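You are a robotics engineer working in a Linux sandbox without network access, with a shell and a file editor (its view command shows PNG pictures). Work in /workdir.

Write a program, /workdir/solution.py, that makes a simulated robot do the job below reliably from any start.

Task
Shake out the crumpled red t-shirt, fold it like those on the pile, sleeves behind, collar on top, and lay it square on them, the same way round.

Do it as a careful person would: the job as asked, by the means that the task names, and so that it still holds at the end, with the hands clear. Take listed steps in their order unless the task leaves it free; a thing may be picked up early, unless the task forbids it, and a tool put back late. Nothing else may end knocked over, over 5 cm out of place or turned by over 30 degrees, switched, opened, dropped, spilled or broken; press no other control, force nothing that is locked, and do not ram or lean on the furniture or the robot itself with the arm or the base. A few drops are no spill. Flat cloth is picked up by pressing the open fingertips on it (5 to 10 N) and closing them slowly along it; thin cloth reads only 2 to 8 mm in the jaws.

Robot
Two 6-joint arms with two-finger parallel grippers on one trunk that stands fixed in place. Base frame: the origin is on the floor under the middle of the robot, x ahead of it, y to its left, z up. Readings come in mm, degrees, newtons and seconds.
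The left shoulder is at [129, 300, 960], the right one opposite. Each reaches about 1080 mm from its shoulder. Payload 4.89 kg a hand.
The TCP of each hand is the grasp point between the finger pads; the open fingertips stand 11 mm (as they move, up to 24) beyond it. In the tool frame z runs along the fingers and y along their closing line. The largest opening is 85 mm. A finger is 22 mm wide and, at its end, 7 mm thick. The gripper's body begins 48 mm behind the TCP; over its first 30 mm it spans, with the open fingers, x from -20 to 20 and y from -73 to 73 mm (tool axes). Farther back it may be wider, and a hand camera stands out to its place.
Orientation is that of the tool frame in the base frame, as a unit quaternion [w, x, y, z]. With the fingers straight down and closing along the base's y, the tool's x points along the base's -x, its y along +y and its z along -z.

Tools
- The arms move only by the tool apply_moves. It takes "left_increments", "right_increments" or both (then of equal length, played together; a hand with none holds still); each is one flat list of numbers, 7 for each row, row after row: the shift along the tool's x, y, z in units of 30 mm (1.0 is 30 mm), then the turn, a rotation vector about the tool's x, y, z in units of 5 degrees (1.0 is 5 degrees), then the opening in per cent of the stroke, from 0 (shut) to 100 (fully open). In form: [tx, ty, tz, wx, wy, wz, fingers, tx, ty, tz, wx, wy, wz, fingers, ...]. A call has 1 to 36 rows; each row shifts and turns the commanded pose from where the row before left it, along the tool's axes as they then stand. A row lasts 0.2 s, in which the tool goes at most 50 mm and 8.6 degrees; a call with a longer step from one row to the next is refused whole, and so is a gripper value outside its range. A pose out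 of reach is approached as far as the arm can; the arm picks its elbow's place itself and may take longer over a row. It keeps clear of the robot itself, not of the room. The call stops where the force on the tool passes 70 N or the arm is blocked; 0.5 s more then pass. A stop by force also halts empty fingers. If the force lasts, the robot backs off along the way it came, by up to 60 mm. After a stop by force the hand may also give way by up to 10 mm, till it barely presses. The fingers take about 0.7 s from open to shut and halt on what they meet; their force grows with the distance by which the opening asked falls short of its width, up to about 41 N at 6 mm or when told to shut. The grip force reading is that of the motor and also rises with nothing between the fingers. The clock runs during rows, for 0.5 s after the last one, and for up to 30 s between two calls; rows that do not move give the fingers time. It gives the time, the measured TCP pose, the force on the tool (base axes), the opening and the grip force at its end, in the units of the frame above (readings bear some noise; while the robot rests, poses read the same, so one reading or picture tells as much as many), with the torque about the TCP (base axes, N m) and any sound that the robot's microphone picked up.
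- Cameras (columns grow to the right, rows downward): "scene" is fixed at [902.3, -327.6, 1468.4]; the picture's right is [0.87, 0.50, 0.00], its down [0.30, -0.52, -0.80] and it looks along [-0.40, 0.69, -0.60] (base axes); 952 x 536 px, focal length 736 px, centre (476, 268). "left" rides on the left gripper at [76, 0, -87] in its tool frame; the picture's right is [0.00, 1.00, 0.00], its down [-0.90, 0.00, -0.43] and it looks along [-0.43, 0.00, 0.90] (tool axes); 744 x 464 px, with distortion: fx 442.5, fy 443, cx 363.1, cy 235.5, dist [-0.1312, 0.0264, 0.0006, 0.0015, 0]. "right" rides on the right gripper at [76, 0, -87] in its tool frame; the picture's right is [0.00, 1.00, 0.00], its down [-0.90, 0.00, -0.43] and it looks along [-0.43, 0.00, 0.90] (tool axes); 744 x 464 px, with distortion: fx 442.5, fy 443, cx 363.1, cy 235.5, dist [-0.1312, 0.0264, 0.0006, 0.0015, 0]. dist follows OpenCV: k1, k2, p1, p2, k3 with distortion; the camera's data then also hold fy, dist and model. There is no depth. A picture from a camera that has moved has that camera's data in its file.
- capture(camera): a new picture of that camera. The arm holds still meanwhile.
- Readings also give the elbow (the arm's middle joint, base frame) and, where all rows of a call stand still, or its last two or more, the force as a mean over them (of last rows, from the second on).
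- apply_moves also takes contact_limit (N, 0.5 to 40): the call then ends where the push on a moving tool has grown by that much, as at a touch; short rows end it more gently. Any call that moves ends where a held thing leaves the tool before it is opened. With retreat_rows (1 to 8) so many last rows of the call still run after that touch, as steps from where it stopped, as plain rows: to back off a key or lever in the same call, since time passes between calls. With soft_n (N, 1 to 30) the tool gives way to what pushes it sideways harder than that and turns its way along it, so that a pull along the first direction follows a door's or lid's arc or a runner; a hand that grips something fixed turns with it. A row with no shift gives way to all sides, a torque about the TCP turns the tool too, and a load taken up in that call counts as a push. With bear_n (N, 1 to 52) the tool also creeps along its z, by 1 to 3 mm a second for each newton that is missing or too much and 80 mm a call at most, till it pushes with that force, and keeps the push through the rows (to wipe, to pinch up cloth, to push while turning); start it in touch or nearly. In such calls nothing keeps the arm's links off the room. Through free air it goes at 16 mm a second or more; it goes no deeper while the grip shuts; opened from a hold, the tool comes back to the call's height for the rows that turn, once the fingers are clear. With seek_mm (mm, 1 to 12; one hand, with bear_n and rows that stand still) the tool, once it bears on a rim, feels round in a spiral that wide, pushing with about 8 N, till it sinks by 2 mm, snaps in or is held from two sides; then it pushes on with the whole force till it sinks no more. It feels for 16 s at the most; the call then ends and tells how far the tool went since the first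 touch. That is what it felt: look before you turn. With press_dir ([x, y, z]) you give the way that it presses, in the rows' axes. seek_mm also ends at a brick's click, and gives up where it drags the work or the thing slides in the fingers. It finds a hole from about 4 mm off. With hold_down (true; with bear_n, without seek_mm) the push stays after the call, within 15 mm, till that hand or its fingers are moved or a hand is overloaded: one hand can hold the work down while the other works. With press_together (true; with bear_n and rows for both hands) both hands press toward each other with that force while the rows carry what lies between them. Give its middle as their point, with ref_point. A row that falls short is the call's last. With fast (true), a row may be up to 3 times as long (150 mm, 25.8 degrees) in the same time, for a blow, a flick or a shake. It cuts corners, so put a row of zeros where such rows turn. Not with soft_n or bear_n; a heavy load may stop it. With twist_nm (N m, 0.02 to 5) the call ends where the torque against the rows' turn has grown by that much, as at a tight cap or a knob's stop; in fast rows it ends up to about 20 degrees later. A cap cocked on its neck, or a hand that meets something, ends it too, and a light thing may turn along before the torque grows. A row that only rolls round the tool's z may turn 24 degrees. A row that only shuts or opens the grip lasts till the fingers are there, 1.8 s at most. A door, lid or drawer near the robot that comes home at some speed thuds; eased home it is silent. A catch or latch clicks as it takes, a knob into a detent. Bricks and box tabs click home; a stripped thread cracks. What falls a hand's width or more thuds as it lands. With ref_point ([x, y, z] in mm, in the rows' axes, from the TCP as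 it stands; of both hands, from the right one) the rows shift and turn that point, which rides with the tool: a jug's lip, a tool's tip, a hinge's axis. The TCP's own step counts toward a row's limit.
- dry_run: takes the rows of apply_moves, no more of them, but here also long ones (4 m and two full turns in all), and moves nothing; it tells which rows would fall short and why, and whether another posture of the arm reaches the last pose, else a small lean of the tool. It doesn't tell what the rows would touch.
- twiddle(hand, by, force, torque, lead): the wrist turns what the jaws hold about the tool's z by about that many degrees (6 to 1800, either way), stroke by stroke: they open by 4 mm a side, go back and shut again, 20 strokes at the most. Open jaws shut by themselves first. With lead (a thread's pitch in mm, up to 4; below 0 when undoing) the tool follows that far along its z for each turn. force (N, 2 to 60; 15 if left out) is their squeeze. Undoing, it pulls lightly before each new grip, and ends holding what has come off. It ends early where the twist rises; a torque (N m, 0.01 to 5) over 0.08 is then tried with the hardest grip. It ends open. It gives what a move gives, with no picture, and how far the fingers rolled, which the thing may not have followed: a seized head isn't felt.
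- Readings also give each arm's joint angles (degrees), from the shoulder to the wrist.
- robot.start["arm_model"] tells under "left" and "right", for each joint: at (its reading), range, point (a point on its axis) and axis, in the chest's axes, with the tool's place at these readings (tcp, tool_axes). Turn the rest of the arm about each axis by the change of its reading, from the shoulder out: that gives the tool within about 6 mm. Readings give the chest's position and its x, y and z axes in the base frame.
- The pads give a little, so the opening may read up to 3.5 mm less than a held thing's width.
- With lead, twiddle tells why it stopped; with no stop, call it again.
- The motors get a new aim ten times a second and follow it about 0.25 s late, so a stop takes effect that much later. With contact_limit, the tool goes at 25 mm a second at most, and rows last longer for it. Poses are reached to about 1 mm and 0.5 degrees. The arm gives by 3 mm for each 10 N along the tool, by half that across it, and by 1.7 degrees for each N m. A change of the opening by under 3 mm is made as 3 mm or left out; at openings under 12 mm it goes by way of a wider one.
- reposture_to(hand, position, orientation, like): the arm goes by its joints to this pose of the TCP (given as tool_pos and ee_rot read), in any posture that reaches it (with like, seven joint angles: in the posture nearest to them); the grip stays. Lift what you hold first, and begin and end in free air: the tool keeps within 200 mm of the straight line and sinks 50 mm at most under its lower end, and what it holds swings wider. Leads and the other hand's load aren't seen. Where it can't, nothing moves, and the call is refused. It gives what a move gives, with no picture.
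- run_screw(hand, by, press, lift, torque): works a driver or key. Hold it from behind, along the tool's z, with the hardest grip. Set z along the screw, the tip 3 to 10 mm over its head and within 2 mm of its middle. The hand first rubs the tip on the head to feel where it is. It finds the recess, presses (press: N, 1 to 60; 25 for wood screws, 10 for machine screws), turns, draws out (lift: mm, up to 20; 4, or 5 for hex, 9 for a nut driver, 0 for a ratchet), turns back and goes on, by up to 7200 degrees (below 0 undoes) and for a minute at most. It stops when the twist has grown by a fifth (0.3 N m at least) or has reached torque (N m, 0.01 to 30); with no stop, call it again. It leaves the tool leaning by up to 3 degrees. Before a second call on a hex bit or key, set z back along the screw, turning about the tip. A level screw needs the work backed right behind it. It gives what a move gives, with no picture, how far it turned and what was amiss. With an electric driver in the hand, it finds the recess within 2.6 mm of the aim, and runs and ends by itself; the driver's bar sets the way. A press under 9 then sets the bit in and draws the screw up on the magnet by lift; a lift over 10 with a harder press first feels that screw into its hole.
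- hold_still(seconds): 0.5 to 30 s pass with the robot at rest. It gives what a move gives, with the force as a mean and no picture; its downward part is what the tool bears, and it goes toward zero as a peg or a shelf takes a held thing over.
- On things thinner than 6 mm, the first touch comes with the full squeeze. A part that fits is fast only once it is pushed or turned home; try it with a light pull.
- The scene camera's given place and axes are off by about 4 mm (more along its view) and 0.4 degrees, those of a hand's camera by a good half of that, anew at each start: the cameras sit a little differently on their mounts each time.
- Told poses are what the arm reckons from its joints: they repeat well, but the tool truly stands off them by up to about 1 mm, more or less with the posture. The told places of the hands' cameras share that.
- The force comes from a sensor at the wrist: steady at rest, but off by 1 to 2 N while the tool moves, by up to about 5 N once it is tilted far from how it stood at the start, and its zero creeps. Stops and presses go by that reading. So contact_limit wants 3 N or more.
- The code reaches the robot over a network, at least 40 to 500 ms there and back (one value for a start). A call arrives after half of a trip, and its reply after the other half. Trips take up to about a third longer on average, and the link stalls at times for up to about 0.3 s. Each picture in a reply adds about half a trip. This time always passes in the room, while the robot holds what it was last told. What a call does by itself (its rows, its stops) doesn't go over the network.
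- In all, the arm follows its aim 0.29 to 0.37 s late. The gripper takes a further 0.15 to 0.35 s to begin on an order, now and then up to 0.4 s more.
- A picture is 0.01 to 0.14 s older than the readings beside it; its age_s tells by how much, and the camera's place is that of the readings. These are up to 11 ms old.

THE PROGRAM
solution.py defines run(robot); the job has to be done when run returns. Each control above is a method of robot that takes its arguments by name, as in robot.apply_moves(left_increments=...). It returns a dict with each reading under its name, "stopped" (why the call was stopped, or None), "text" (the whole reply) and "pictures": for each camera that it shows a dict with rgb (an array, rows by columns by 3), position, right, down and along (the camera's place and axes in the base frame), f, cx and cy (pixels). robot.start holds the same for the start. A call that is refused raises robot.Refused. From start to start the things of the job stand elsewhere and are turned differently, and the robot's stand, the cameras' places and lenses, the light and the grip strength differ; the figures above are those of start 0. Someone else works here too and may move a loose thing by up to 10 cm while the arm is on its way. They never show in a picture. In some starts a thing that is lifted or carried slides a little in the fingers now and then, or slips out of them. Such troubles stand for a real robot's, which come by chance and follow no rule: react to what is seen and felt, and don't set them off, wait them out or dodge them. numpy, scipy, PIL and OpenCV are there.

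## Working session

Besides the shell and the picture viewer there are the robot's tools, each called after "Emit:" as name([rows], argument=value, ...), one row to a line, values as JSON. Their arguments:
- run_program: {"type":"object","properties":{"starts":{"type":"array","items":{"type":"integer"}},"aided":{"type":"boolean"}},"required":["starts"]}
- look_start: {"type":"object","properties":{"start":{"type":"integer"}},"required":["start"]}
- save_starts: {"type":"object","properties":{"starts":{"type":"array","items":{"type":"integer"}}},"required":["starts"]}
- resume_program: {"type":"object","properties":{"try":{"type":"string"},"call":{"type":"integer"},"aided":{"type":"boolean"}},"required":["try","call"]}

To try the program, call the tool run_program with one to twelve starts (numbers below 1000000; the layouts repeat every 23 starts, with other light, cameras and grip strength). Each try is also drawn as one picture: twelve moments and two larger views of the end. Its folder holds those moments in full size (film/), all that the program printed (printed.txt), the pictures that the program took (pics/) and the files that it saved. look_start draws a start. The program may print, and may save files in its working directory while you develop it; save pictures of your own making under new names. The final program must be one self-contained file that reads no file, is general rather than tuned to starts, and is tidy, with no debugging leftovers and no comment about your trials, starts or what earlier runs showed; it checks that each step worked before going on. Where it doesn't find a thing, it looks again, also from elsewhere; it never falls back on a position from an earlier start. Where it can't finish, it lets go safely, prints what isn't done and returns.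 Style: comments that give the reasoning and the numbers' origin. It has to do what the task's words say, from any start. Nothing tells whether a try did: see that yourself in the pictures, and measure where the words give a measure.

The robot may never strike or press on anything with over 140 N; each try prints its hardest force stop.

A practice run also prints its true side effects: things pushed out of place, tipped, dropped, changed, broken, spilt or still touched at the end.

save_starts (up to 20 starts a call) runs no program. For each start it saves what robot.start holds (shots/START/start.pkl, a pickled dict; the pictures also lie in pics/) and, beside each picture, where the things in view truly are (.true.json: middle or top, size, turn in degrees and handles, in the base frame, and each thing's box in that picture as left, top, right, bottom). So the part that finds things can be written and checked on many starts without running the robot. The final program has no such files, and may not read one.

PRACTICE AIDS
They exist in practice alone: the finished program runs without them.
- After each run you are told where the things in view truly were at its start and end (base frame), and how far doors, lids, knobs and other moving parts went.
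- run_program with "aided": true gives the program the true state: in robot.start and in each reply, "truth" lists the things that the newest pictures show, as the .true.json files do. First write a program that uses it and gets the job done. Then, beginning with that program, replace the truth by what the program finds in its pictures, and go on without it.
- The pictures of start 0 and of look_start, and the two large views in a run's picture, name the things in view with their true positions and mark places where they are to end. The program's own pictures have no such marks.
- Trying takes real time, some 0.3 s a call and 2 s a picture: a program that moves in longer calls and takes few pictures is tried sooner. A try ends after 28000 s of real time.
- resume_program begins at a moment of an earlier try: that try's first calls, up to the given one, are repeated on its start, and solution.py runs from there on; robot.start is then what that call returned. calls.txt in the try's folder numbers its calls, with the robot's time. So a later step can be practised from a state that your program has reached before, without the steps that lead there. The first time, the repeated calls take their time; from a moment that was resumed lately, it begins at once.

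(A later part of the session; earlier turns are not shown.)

```bash
cd /workdir; for s in 0 1 3; do echo == $s; grep -n "body\|packet\|pinch\|taut\|^B\|room\|throw\|pic " runs/015_start$s/log.txt 2>/dev/null | cut -c1-250; done; ls runs/015_start0
```

```text
== 0
1:{'depth': 660, 'shake': 90, 'bin': 30, 'press': 1.3, 'throw': 200, 'hemx': 440, 'half': 362, 'jin': 24, 'jop': 48, 'shake2': 50, 'drag': 10, 'hop': 54, 'thick': 4.6, 'press2': 3.0, 'extra': 38, 'shake3': 50, 'in': (82, 35)}
3:  2 pic left [[867,195,742],[879,365,742],[770,276,777],[700,189,789]] [769,349,802] 0.15 843.0 [[803,130,756],[885,373,750],[756,443,758],[660,265,750]]
4:  3 pic right [[867,195,742],[879,365,742],[770,276,777],[700,189,789]] [769,349,802] 0.15 843.0 [[803,130,756],[885,373,750],[756,443,758],[660,265,750]]
5:room 590.0 1290.0 796.0 [849,-231] [660,-370] [1012,-92]
6:[4 t=5.6 r=27 n=7] take_first_corner/pinch L [850,193,780] 42.5 [1,0,2] R [630,-200,1314] 85.2 [0,-0,0] 
7:[5 t=7.8 r=107 n=7] take_first_corner/pinch L [851,193,769] 42.5 [0,1,3] R [630,-200,1314] 85.2 [0,-0,0] stopped in row 7 (left hand): the force on the tool changed by as much as was asked; the commanded pose now lies on the row's line, as far alon
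8:   pinch left [851,193,745] z [-0,0,-100] x [-99,-11,-0]
9:[6 t=11.6 r=336 n=4] take_first_corner/pinch L [850,193,769] 4.3 [0,1,4] R [630,-200,1314] 85.2 [0,-0,0] 
12:  9 pic right [[771,213,1611],[840,182,1192],[739,279,830],[834,177,1051]] [793,227,904] 0.06 1621.0 [[832,149,1062],[842,213,1066],[714,284,836],[665,165,857]]
20:  17 pic right [[1037,396,805],[765,143,742],[949,-301,781],[943,-84,766]] [1040,-261,747] 0.4 854.0 [[937,-294,781],[1144,-193,749],[1036,400,825],[754,137,742]]
21:B [756,138] 94.73173087308018 [765,143,742] dist 371.17327443440183
22:[18 t=44.3 r=1699 n=6] take_second_corner/pinch L [1011,399,832] 4.3 [0,0,-1] R [783,136,780] 50.4 [0,0,-0] 
23:[19 t=46.5 r=1755 n=7] take_second_corner/pinch L [1011,399,832] 4.3 [0,0,-0] R [783,136,765] 50.4 [0,-0,1] stopped in row 7 (right hand): the force on the tool changed by as much as was asked; the commanded pose now lies on the row's line, as far
24:   pinch right [787,136,741] z [17,-2,-98] x [-98,13,-17]
25:[20 t=53.1 r=1963 n=4] take_second_corner/pinch L [1011,399,832] 4.3 [0,0,-0] R [783,137,768] 3.1 [1,0,4] 
26:[21 t=56.2 r=2148 n=4] take_second_corner/pinch L [1011,399,832] 4.3 [0,0,-1] R [783,136,775] 49.9 [0,0,-0] 
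27:[22 t=58.1 r=2256 n=1] take_second_corner/pinch L [1011,399,832] 4.3 [0,-0,-1] R [782,137,780] 58.1 [0,0,-1] 
28:[23 t=60.6 r=2373 n=7] take_second_corner/pinch L [1011,399,832] 4.3 [0,0,-0] R [782,136,763] 58.1 [0,-0,1] stopped in row 7 (right hand): the force on the tool changed by as much as was asked; the commanded pose now lies on the row's line, as far
29:   pinch right [786,136,739] z [17,-2,-98] x [-98,13,-18]
30:[24 t=64.5 r=2600 n=4] take_second_corner/pinch L [1011,399,832] 4.3 [0,0,-0] R [782,137,767] 3.6 [0,-0,7] 
33:taut 389.1060955760123
36:throw from 970
39:  31 pic scene [[916,359,1229],[887,-26,1201],[964,-34,741],[944,428,746]] [1106,141,742] 0.3 1242.0 [[879,-31,1200],[1038,-110,744],[1040,342,750],[896,422,746]]
41:  33 pic scene [[460,365,763],[419,-17,785],[900,-17,741],[869,459,749]] [1036,180,742] 0.79 795.0 [[408,-16,785],[968,-76,751],[986,348,747],[403,366,776]]
44:  36 pic left [[578,398,500],[569,-16,520],[892,-20,741],[863,461,750]] [1030,180,742] 0.6 772.0 [[560,-22,517],[945,-87,752],[979,349,748],[566,393,499]]
45:  37 pic right [[578,398,500],[569,-16,520],[892,-20,741],[863,461,750]] [1030,180,742] 0.6 772.0 [[560,-22,517],[945,-87,752],[979,349,748],[566,393,499]]
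46:body [659,186] [100,-1] 0.9343921502483454 width [428,432,444] collar 1048.0 [1035,195] [100,0] 5.04985221129434
47:[38 t=96.3 r=4060 n=9] fold_in_half/pinch L [695,382,778] 48.0 [0,1,1] R [678,-6,781] 48.5 [0,-0,-0] 
48:[39 t=98.6 r=4105 n=7] fold_in_half/pinch L [695,382,764] 48.0 [-0,1,2] R [678,-6,781] 48.5 [0,-0,0] stopped in row 7 (left hand): the force on the tool changed by as much as was asked; the commanded pose now lies on the row's line, as far along a
49:[40 t=101.2 r=4157 n=7] fold_in_half/pinch L [694,382,765] 48.0 [0,1,1] R [678,-7,765] 48.5 [-0,-0,2] stopped in row 7 (right hand): the force on the tool changed by as much as was asked; the commanded pose now lies on the row's line, as far along
50:   pinch left [695,383,740] z [-0,0,-100] x [-7,-100,-0]
51:   pinch right [678,-7,741] z [0,1,-100] x [-8,-100,-1]
52:[41 t=109.2 r=4364 n=4] fold_in_half/pinch L [695,382,767] 5.5 [-1,0,5] R [678,-6,768] 3.1 [-0,-0,5] 
53:[42 t=112.1 r=4436 n=4] fold_in_half/pinch L [695,382,767] 5.5 [-2,0,5] R [678,-6,775] 48.0 [-0,-0,-0] 
54:[43 t=114.0 r=4533 n=1] fold_in_half/pinch L [695,382,767] 5.5 [-1,0,5] R [678,-6,780] 55.9 [0,-0,-0] 
55:[44 t=116.5 r=4639 n=7] fold_in_half/pinch L [694,382,768] 5.3 [-0,0,2] R [677,-6,763] 56.4 [-0,-1,2] stopped in row 7 (right hand): the force on the tool changed by as much as was asked; the commanded pose now lies on the row's line, as far along
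56:   pinch right [677,-6,739] z [-0,0,-100] x [-7,-100,-0]
57:[45 t=120.4 r=4804 n=4] fold_in_half/pinch L [694,382,768] 3.1 [-1,0,3] R [678,-6,767] 3.6 [-0,2,6] 
60:taut 450.36978500215093
63:  50 pic scene [[739,376,857],[733,-61,886],[722,-90,974],[727,399,976]] [784,159,875] 0.09 1208.0 [[724,-115,975],[770,-117,971],[785,432,965],[714,396,987]]
65:  52 pic scene [[978,-33,859],[540,-54,884],[503,-72,967],[1006,-37,987]] [765,-79,877] 0.1 1208.0 [[481,-124,966],[1048,-81,981],[1001,-24,997],[492,-78,977]]
69:  56 pic left [[981,-24,742],[612,17,683],[575,121,561],[1008,125,741]] [752,-18,744] 0.44 762.0 [[581,6,741],[981,-24,742],[1003,308,753],[537,293,700]]
70:  57 pic right [[981,-24,742],[612,17,683],[575,121,561],[1008,125,741]] [752,-18,744] 0.44 762.0 [[581,6,741],[981,-24,742],[1003,308,753],[537,293,700]]
71:packet [765,-48] fold [776,311] [-2,-100] 1.6313764805313609 length 338.5268765908632 collar [738,-22] [6,-100] 5.679277185832198 off -32.72742749936413
72:[58 t=151.1 r=5837 n=11] fold_onto_pile/pinch L [916,275,780] 54.5 [0,-0,1] R [913,43,779] 54.5 [0,-1,0] 
73:[59 t=153.3 r=5886 n=7] fold_onto_pile/pinch L [916,275,780] 54.5 [0,0,1] R [914,42,768] 54.5 [0,-1,2] stopped in row 7 (right hand): the force on the tool changed by as much as was asked; the commanded pose now lies on the row's line, as far alon
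74:[60 t=155.7 r=5944 n=7] fold_onto_pile/pinch L [917,275,766] 54.5 [-0,1,3] R [914,42,768] 54.5 [1,-0,2] stopped in row 7 (left hand): the force on the tool changed by as much as was asked; the commanded pose now lies on the row's line, as far alon
75:   pinch right [916,50,745] z [10,32,-94] x [26,90,34]
76:   pinch left [917,275,742] z [0,0,-100] x [3,100,0]
77:[61 t=162.5 r=6174 n=4] fold_onto_pile/pinch L [917,275,769] 4.8 [1,-0,6] R [913,42,771] 7.2 [0,-0,6] 
79:  63 pic scene [[925,-16,819],[579,13,724],[570,115,630],[966,134,741]] [814,-18,769] 0.37 899.0 [[578,11,737],[935,-14,828],[954,311,829],[582,314,754]]
82:  66 pic scene [[1006,-171,1278],[981,-170,927],[858,-203,829],[877,-127,1165]] [981,-213,1186] 0.09 1342.0 [[724,-235,957],[994,-238,1112],[1008,-163,1288],[689,-113,1257]]
84:  68 pic right [[1003,-353,1026],[967,-261,781],[861,-169,782],[870,-341,916]] [988,-399,943] 0.16 1104.0 [[1005,-410,865],[969,-252,787],[723,-229,781],[676,-399,951]]
90:  72 pic left [[1000,-154,781],[967,-261,781],[861,-168,780],[866,-248,788]] [996,-254,783] 0.28 833.0 [[657,-351,802],[988,-379,785],[991,-105,791],[674,-98,811]]
91:  73 pic right [[1000,-154,781],[967,-261,781],[861,-168,780],[866,-248,788]] [996,-254,783] 0.28 833.0 [[657,-351,802],[988,-379,785],[991,-105,791],[674,-98,811]]
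== 1
1:{'depth': 660, 'shake': 90, 'bin': 30, 'press': 1.3, 'throw': 260, 'hemx': 400, 'half': 362, 'jin': 24, 'jop': 48, 'shake2': 0, 'drag': 35, 'hop': 62, 'thick': 4.6, 'press2': 3.0, 'extra': 38, 'shake3': 50, 'in': (82, 35)}
3:  2 pic left [[853,131,742],[909,291,742],[780,234,777],[690,169,790]] [799,305,802] 0.15 843.0 [[773,85,756],[917,297,750],[811,399,758],[671,253,750]]
4:  3 pic right [[853,131,742],[909,291,742],[780,234,777],[690,169,790]] [799,305,802] 0.15 843.0 [[773,85,756],[917,297,750],[811,399,758],[671,253,750]]
5:room 590.0 1288.0 788.0 [849,-234] [660,-372] [1010,-96]
6:[4 t=6.1 r=52 n=7] take_first_corner/pinch L [836,132,781] 42.0 [0,0,1] R [629,-200,1315] 85.2 [-0,0,0] 
7:[5 t=8.0 r=121 n=7] take_first_corner/pinch L [836,132,769] 42.0 [1,0,2] R [629,-200,1315] 85.2 [-0,0,0] stopped in row 7 (left hand): the force on the tool changed by as much as was asked; the commanded pose now lies on the row's line, as far alon
8:   pinch left [836,132,745] z [-0,0,-100] x [-100,9,0]
9:[6 t=15.0 r=367 n=4] take_first_corner/pinch L [836,133,769] 6.4 [0,-0,1] R [629,-200,1315] 85.2 [-0,-0,0] 
12:  9 pic right [[777,202,1608],[779,144,1182],[802,259,828],[772,138,1041]] [774,175,901] 0.06 1622.0 [[678,157,963],[807,149,1056],[795,284,835],[664,254,852]]
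20:  17 pic right [[1040,392,801],[726,222,753],[797,-179,784],[986,-58,742]] [1057,-251,779] 0.49 827.0 [[753,-170,789],[1081,-236,791],[1041,396,815],[700,223,748]]
21:B [703,221] 104.25923855975054 [726,222,753] dist 362.09260719246953
22:[18 t=48.7 r=1603 n=6] take_second_corner/pinch L [1012,397,832] 4.4 [1,-1,-1] R [726,211,778] 50.0 [0,-0,-0] 
23:[19 t=50.8 r=1661 n=7] take_second_corner/pinch L [1012,397,832] 4.4 [1,-1,-1] R [726,212,764] 50.0 [-0,0,1] stopped in row 7 (right hand): the force on the tool changed by as much as was asked; the commanded pose now lies on the row's line, as fa
24:   pinch right [730,210,740] z [16,-5,-99] x [-94,28,-17]
25:[20 t=57.1 r=1846 n=4] take_second_corner/pinch L [1012,397,832] 4.4 [1,-1,-1] R [727,212,767] 3.6 [0,1,4] 
28:taut 395.2066022529897
31:throw from 970
34:  27 pic scene [[919,354,1228],[891,-31,1212],[992,-30,741],[956,337,741]] [1114,155,742] 0.29 1241.0 [[882,-36,1228],[1069,-74,752],[1023,409,747],[872,360,1193]]
36:  29 pic scene [[423,354,769],[394,-24,783],[884,7,741],[841,368,742]] [1009,202,742] 0.8 798.0 [[386,-31,785],[953,-46,756],[893,450,750],[370,363,791]]
39:  32 pic left [[565,379,456],[567,-46,509],[883,7,741],[837,368,741]] [1005,204,742] 0.57 768.0 [[575,-56,510],[952,-44,756],[890,450,750],[580,406,715]]
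40:  33 pic right [[565,379,456],[567,-46,509],[883,7,741],[837,368,741]] [1005,204,742] 0.57 768.0 [[575,-56,510],[952,-44,756],[890,450,750],[580,406,715]]
41:body [656,183] [100,7] 1.3411170407284771 width [446,448,468] collar 1028.0 [1010,192] [98,19] 4.8616861820951645
42:[34 t=85.9 r=3203 n=10] fold_in_half/pinch L [678,390,779] 48.4 [0,-0,-0] R [656,-20,780] 48.0 [0,-0,0] 
43:[35 t=88.1 r=3273 n=7] fold_in_half/pinch L [678,390,764] 48.4 [-0,0,2] R [656,-20,780] 48.0 [0,-0,0] stopped in row 7 (left hand): the force on the tool changed by as much as was asked; the commanded pose now lies on the row's line, as far along 
44:[36 t=90.4 r=3355 n=7] fold_in_half/pinch L [678,390,764] 48.4 [-0,1,0] R [656,-19,764] 48.0 [-0,-0,2] stopped in row 7 (right hand): the force on the tool changed by as much as was asked; the commanded pose now lies on the row's line, as far alon
45:   pinch left [678,390,740] z [0,0,-100] x [-6,-100,-0]
46:   pinch right [656,-19,740] z [-0,-0,-100] x [-7,-100,0]
47:[37 t=98.9 r=3729 n=4] fold_in_half/pinch L [678,390,766] 5.2 [-1,0,4] R [656,-20,766] 4.8 [-1,-0,5] 
50:taut 477.60574602268537
52:  41 pic scene [[744,347,837],[709,-74,901],[764,-72,925],[756,424,992]] [770,198,868] 0.1 1203.0 [[714,-86,901],[821,-74,921],[797,443,995],[732,410,1003]]
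54:  43 pic scene [[947,-46,837],[519,-35,899],[530,-89,925],[1026,-61,997]] [800,-82,867] 0.11 1201.0 [[531,-147,922],[1060,-92,999],[1049,-69,1009],[509,-43,899]]
58:  47 pic left [[949,-22,742],[597,58,639],[563,85,602],[1019,151,741]] [787,-5,746] 0.44 774.0 [[584,10,739],[949,-22,742],[1007,318,762],[554,329,694]]
59:  48 pic right [[949,-22,742],[597,58,639],[563,85,602],[1019,151,741]] [787,-5,746] 0.44 774.0 [[584,10,739],[949,-22,742],[1007,318,762],[554,329,694]]
60:packet [765,-26] fold [795,322] [-3,-100] 1.5300709978277773 length 353.6913434425337 collar [860,-19] [-2,-100] 5.134579759277976 off 74.19982279229316
61:[49 t=129.2 r=5244 n=11] fold_onto_pile/pinch L [934,282,780] 62.4 [0,0,0] R [925,33,777] 62.4 [0,-0,0] 
62:[50 t=131.1 r=5318 n=7] fold_onto_pile/pinch L [934,282,780] 62.4 [1,0,-0] R [926,33,766] 62.4 [1,0,2] stopped in row 6 (right hand): the force on the tool changed by as much as was asked; the commanded pose now lies on the row's line, as far alon
63:[51 t=133.4 r=5412 n=7] fold_onto_pile/pinch L [934,282,763] 62.4 [-0,-0,2] R [925,32,766] 62.4 [1,0,1] stopped in row 7 (left hand): the force on the tool changed by as much as was asked; the commanded pose now lies on the row's line, as far alon
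64:   pinch right [929,44,745] z [14,48,-87] x [25,83,50]
65:   pinch left [934,282,739] z [-0,-0,-100] x [3,100,-0]
66:[52 t=139.8 r=5781 n=4] fold_onto_pile/pinch L [934,282,769] 7.2 [-0,-1,6] R [926,33,770] 6.8 [0,0,5] 
68:  54 pic scene [[937,-9,892],[587,60,703],[560,86,685],[934,177,741]] [852,-2,798] 0.37 907.0 [[937,-9,892],[967,321,864],[589,330,751],[578,54,740]]
71:  57 pic scene [[983,-188,1328],[933,-173,878],[857,-232,850],[825,-130,1156]] [962,-205,1209] 0.1 1345.0 [[716,-256,943],[962,-244,1141],[942,-139,1317],[657,-140,1311]]
73:  59 pic right [[990,-384,1094],[929,-208,784],[864,-209,784],[809,-331,907]] [971,-391,971] 0.15 1101.0 [[983,-417,897],[929,-208,784],[696,-279,796],[663,-389,1061]]
79:  63 pic left [[993,-103,781],[929,-208,780],[864,-209,784],[800,-275,803]] [983,-232,787] 0.28 830.0 [[655,-356,807],[963,-386,780],[992,-94,790],[653,-110,810]]
80:  64 pic right [[993,-103,781],[929,-208,780],[864,-209,784],[800,-275,803]] [983,-232,787] 0.28 830.0 [[655,-356,807],[963,-386,780],[992,-94,790],[653,-110,810]]
== 3
1:{'depth': 660, 'shake': 90, 'bin': 30, 'press': 1.3, 'throw': 150, 'hemx': 440, 'half': 362, 'jin': 24, 'jop': 48, 'shake2': 80, 'drag': 0, 'hop': 48, 'thick': 4.6, 'press2': 4.0, 'extra': 25, 'shake3': 50, 'in': (82, 35)}
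3:  2 pic left [[894,215,742],[856,380,742],[777,263,777],[736,160,790]] [755,333,802] 0.15 843.0 [[851,133,756],[860,389,750],[716,420,758],[675,222,750]]
4:  3 pic right [[894,215,742],[856,380,742],[777,263,777],[736,160,790]] [755,333,802] 0.15 843.0 [[851,133,756],[860,389,750],[716,420,758],[675,222,750]]
5:room 588.0 1292.0 790.0 [849,-231] [660,-370] [1014,-92]
6:[4 t=6.2 r=57 n=7] take_first_corner/pinch L [879,208,780] 42.4 [-0,0,1] R [630,-200,1313] 85.2 [-0,-0,0] 
7:[5 t=8.1 r=128 n=7] take_first_corner/pinch L [879,209,768] 42.4 [0,0,3] R [630,-200,1313] 85.2 [0,-0,0] stopped in row 7 (left hand): the force on the tool changed by as much as was asked; the commanded pose now lies on the row's line, as far alon
8:   pinch left [879,209,744] z [0,0,-100] x [-92,-39,-0]
9:[6 t=15.6 r=390 n=4] take_first_corner/pinch L [879,208,768] 6.0 [0,0,1] R [630,-200,1313] 85.2 [0,-0,0] 
12:  9 pic right [[779,214,1604],[839,197,1185],[735,270,828],[821,183,1052]] [761,165,901] 0.07 1617.0 [[791,101,1043],[848,206,1187],[725,272,841],[659,198,857]]
20:  17 pic right [[1035,397,799],[742,147,742],[910,-215,810],[767,25,741]] [946,-252,781] 0.43 841.0 [[913,-263,790],[1031,-286,781],[1038,400,822],[735,149,752]]
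21:B [732,145] 102.70451462610654 [742,147,742] dist 384.15973611967587
22:[18 t=48.1 r=1626 n=6] take_second_corner/pinch L [1012,398,832] 4.4 [0,-1,-1] R [762,140,779] 50.4 [0,-1,0] 
23:[19 t=50.2 r=1681 n=7] take_second_corner/pinch L [1012,398,832] 4.4 [0,-1,-1] R [763,140,764] 50.4 [-0,-1,2] stopped in row 7 (right hand): the force on the tool changed by as much as was asked; the commanded pose now lies on the row's line, as f
24:   pinch right [763,140,740] z [0,-0,-100] x [-99,11,-0]
25:[20 t=56.5 r=1885 n=4] take_second_corner/pinch L [1012,398,832] 4.4 [0,-1,-1] R [763,141,767] 2.8 [1,-0,6] 
26:[21 t=59.1 r=1970 n=4] take_second_corner/pinch L [1012,398,832] 4.4 [0,-0,-0] R [763,140,774] 50.4 [-0,-1,-0] 
27:[22 t=60.6 r=2043 n=1] take_second_corner/pinch L [1012,398,832] 4.4 [1,-1,-1] R [762,141,779] 58.4 [0,-0,-0] 
28:[23 t=62.9 r=2166 n=7] take_second_corner/pinch L [1012,398,832] 4.4 [0,-0,-0] R [762,141,763] 58.4 [0,-1,2] stopped in row 7 (right hand): the force on the tool changed by as much as was asked; the commanded pose now lies on the row's line, as fa
29:   pinch right [762,141,739] z [-0,0,-100] x [-99,12,0]
30:[24 t=69.2 r=2577 n=4] take_second_corner/pinch L [1012,398,833] 4.4 [0,-1,-1] R [763,142,767] 5.2 [-0,-0,7] 
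33:taut 393.7705699383329
36:throw from 970
39:  31 pic scene [[918,359,1222],[889,-25,1195],[1002,-23,741],[1037,360,750]] [1057,145,742] 0.27 1239.0 [[878,-32,1199],[1076,-75,749],[1037,424,747],[881,367,1199]]
41:  33 pic scene [[452,367,758],[417,-14,781],[919,-4,741],[934,396,755]] [1040,181,742] 0.8 794.0 [[407,-14,786],[972,-77,751],[931,460,751],[406,371,779]]
44:  36 pic left [[570,397,514],[581,-42,539],[917,-5,741],[931,397,755]] [1038,181,742] 0.62 764.0 [[567,-48,576],[971,-77,751],[929,460,752],[570,397,514]]
45:  37 pic right [[570,397,514],[581,-42,539],[917,-5,741],[931,397,755]] [1038,181,742] 0.62 764.0 [[567,-48,576],[971,-77,751],[929,460,752],[570,397,514]]
46:body [682,179] [100,-1] 0.5252242639456199 width [446,450,450] collar 1054.0 [1045,186] [100,2] 4.750281359688832
47:[38 t=96.4 r=3913 n=9] fold_in_half/pinch L [698,381,779] 48.4 [0,0,0] R [689,-20,781] 48.4 [0,-0,0] 
48:[39 t=98.6 r=3985 n=7] fold_in_half/pinch L [698,381,764] 48.4 [-0,0,2] R [689,-21,781] 48.4 [0,-1,1] stopped in row 7 (left hand): the force on the tool changed by as much as was asked; the commanded pose now lies on the row's line, as far along 
49:[40 t=100.9 r=4023 n=7] fold_in_half/pinch L [698,381,765] 48.4 [0,-0,1] R [688,-21,764] 48.4 [0,-1,2] stopped in row 7 (right hand): the force on the tool changed by as much as was asked; the commanded pose now lies on the row's line, as far alon
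50:   pinch left [698,381,740] z [0,0,-100] x [-6,-100,-0]
51:   pinch right [689,-21,740] z [0,0,-100] x [-10,-99,-0]
52:[41 t=108.8 r=4201 n=4] fold_in_half/pinch L [698,381,767] 3.6 [0,-0,4] R [688,-20,767] 5.2 [-1,-1,7] 
55:taut 456.3565064021955
58:  46 pic scene [[763,374,866],[747,-67,891],[771,-72,940],[787,408,976]] [828,191,864] 0.13 1206.0 [[735,-65,890],[805,-109,937],[762,452,984],[752,461,976]]
60:  48 pic scene [[968,-34,866],[529,-55,892],[527,-83,938],[1014,-79,988]] [796,-89,861] 0.1 1202.0 [[498,-122,934],[998,-117,1132],[1060,-34,994],[530,-43,891]]
64:  52 pic left [[976,-24,742],[593,20,667],[578,68,583],[1004,69,757]] [782,-45,742] 0.44 771.0 [[584,-26,743],[987,-24,746],[1005,296,767],[551,293,697]]
65:  53 pic right [[976,-24,742],[593,20,667],[578,68,583],[1004,69,757]] [782,-45,742] 0.44 771.0 [[584,-26,743],[987,-24,746],[1005,296,767],[551,293,697]]
66:packet [765,-58] fold [785,295] [-5,-100] 1.7722392133249516 length 364.9338204980272 collar [792,-52] [2,-100] 5.123386976718213 off 25.258016776736735
67:[54 t=137.4 r=5072 n=11] fold_onto_pile/pinch L [925,252,781] 48.0 [0,0,0] R [912,-1,780] 48.4 [1,0,0] 
68:[55 t=139.3 r=5137 n=7] fold_onto_pile/pinch L [924,252,781] 48.0 [0,0,-0] R [912,-1,768] 48.4 [1,-0,2] stopped in row 7 (right hand): the force on the tool changed by as much as was asked; the commanded pose now lies on the row's line, as far alo
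69:[56 t=141.5 r=5235 n=7] fold_onto_pile/pinch L [925,252,766] 48.4 [-0,0,2] R [912,-1,769] 48.4 [1,0,2] stopped in row 7 (left hand): the force on the tool changed by as much as was asked; the commanded pose now lies on the row's line, as far along
70:   pinch right [912,7,746] z [2,34,-94] x [5,94,34]
71:   pinch left [925,252,743] z [0,-0,-100] x [6,100,-0]
72:[57 t=145.3 r=5463 n=4] fold_onto_pile/pinch L [924,252,768] 4.0 [-1,0,7] R [912,-1,770] 6.8 [-0,0,7] 
73:[58 t=148.2 r=5626 n=4] fold_onto_pile/pinch L [924,252,774] 48.4 [0,0,-0] R [912,-1,770] 6.8 [-1,0,7] 
74:[59 t=149.8 r=5677 n=1] fold_onto_pile/pinch L [923,253,779] 56.4 [0,-0,-0] R [912,-1,770] 6.8 [-1,0,7] 
75:[60 t=151.9 r=5743 n=7] fold_onto_pile/pinch L [924,253,765] 56.8 [-0,-0,3] R [912,-1,771] 6.4 [0,0,2] stopped in row 7 (left hand): the force on the tool changed by as much as was asked; the commanded pose now lies on the row's line, as far along
76:   pinch left [924,253,741] z [-0,0,-100] x [6,100,0]
77:[61 t=154.8 r=5817 n=4] fold_onto_pile/pinch L [924,253,769] 7.6 [1,-1,10] R [912,-1,771] 6.4 [0,0,2] 
79:  63 pic scene [[898,-26,829],[585,23,742],[574,71,666],[985,113,743]] [844,-46,792] 0.37 906.0 [[915,-30,876],[969,289,839],[612,307,756],[578,22,732]]
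82:  66 pic scene [[982,-155,1289],[958,-192,949],[883,-217,861],[838,-117,1148]] [982,-191,1229] 0.11 1349.0 [[996,-227,1159],[985,-142,1287],[668,-100,1265],[707,-237,980]]
84:  68 pic right [[982,-363,1028],[953,-263,781],[889,-188,783],[833,-333,890]] [993,-385,974] 0.15 1097.0 [[662,-394,876],[1012,-408,898],[955,-251,783],[746,-240,789]]
90:  72 pic left [[979,-154,789],[953,-263,781],[891,-188,780],[826,-261,793]] [996,-212,781] 0.29 832.0 [[658,-343,818],[989,-373,793],[973,-87,791],[657,-93,814]]
91:  73 pic right [[979,-154,789],[953,-263,781],[891,-188,780],[826,-261,793]] [996,-212,781] 0.29 832.0 [[658,-343,818],[989,-373,793],[973,-87,791],[657,-93,814]]
calls.txt
film
film.png
log.txt
pics
printed.txt
solution.py
```

```bash
cd /workdir; python3 dev/o.py out/a.png 1.0 3 runs/015_start0/pics/096_right.png:600:1100:-450:-20:797 runs/015_start1/pics/081_right.png:600:1100:-450:-20:797 runs/015_start3/pics/093_right.png:600:1100:-450:-20:797; cat runs/015_start0/printed.txt | tail -20
```

```text
(no output)
```

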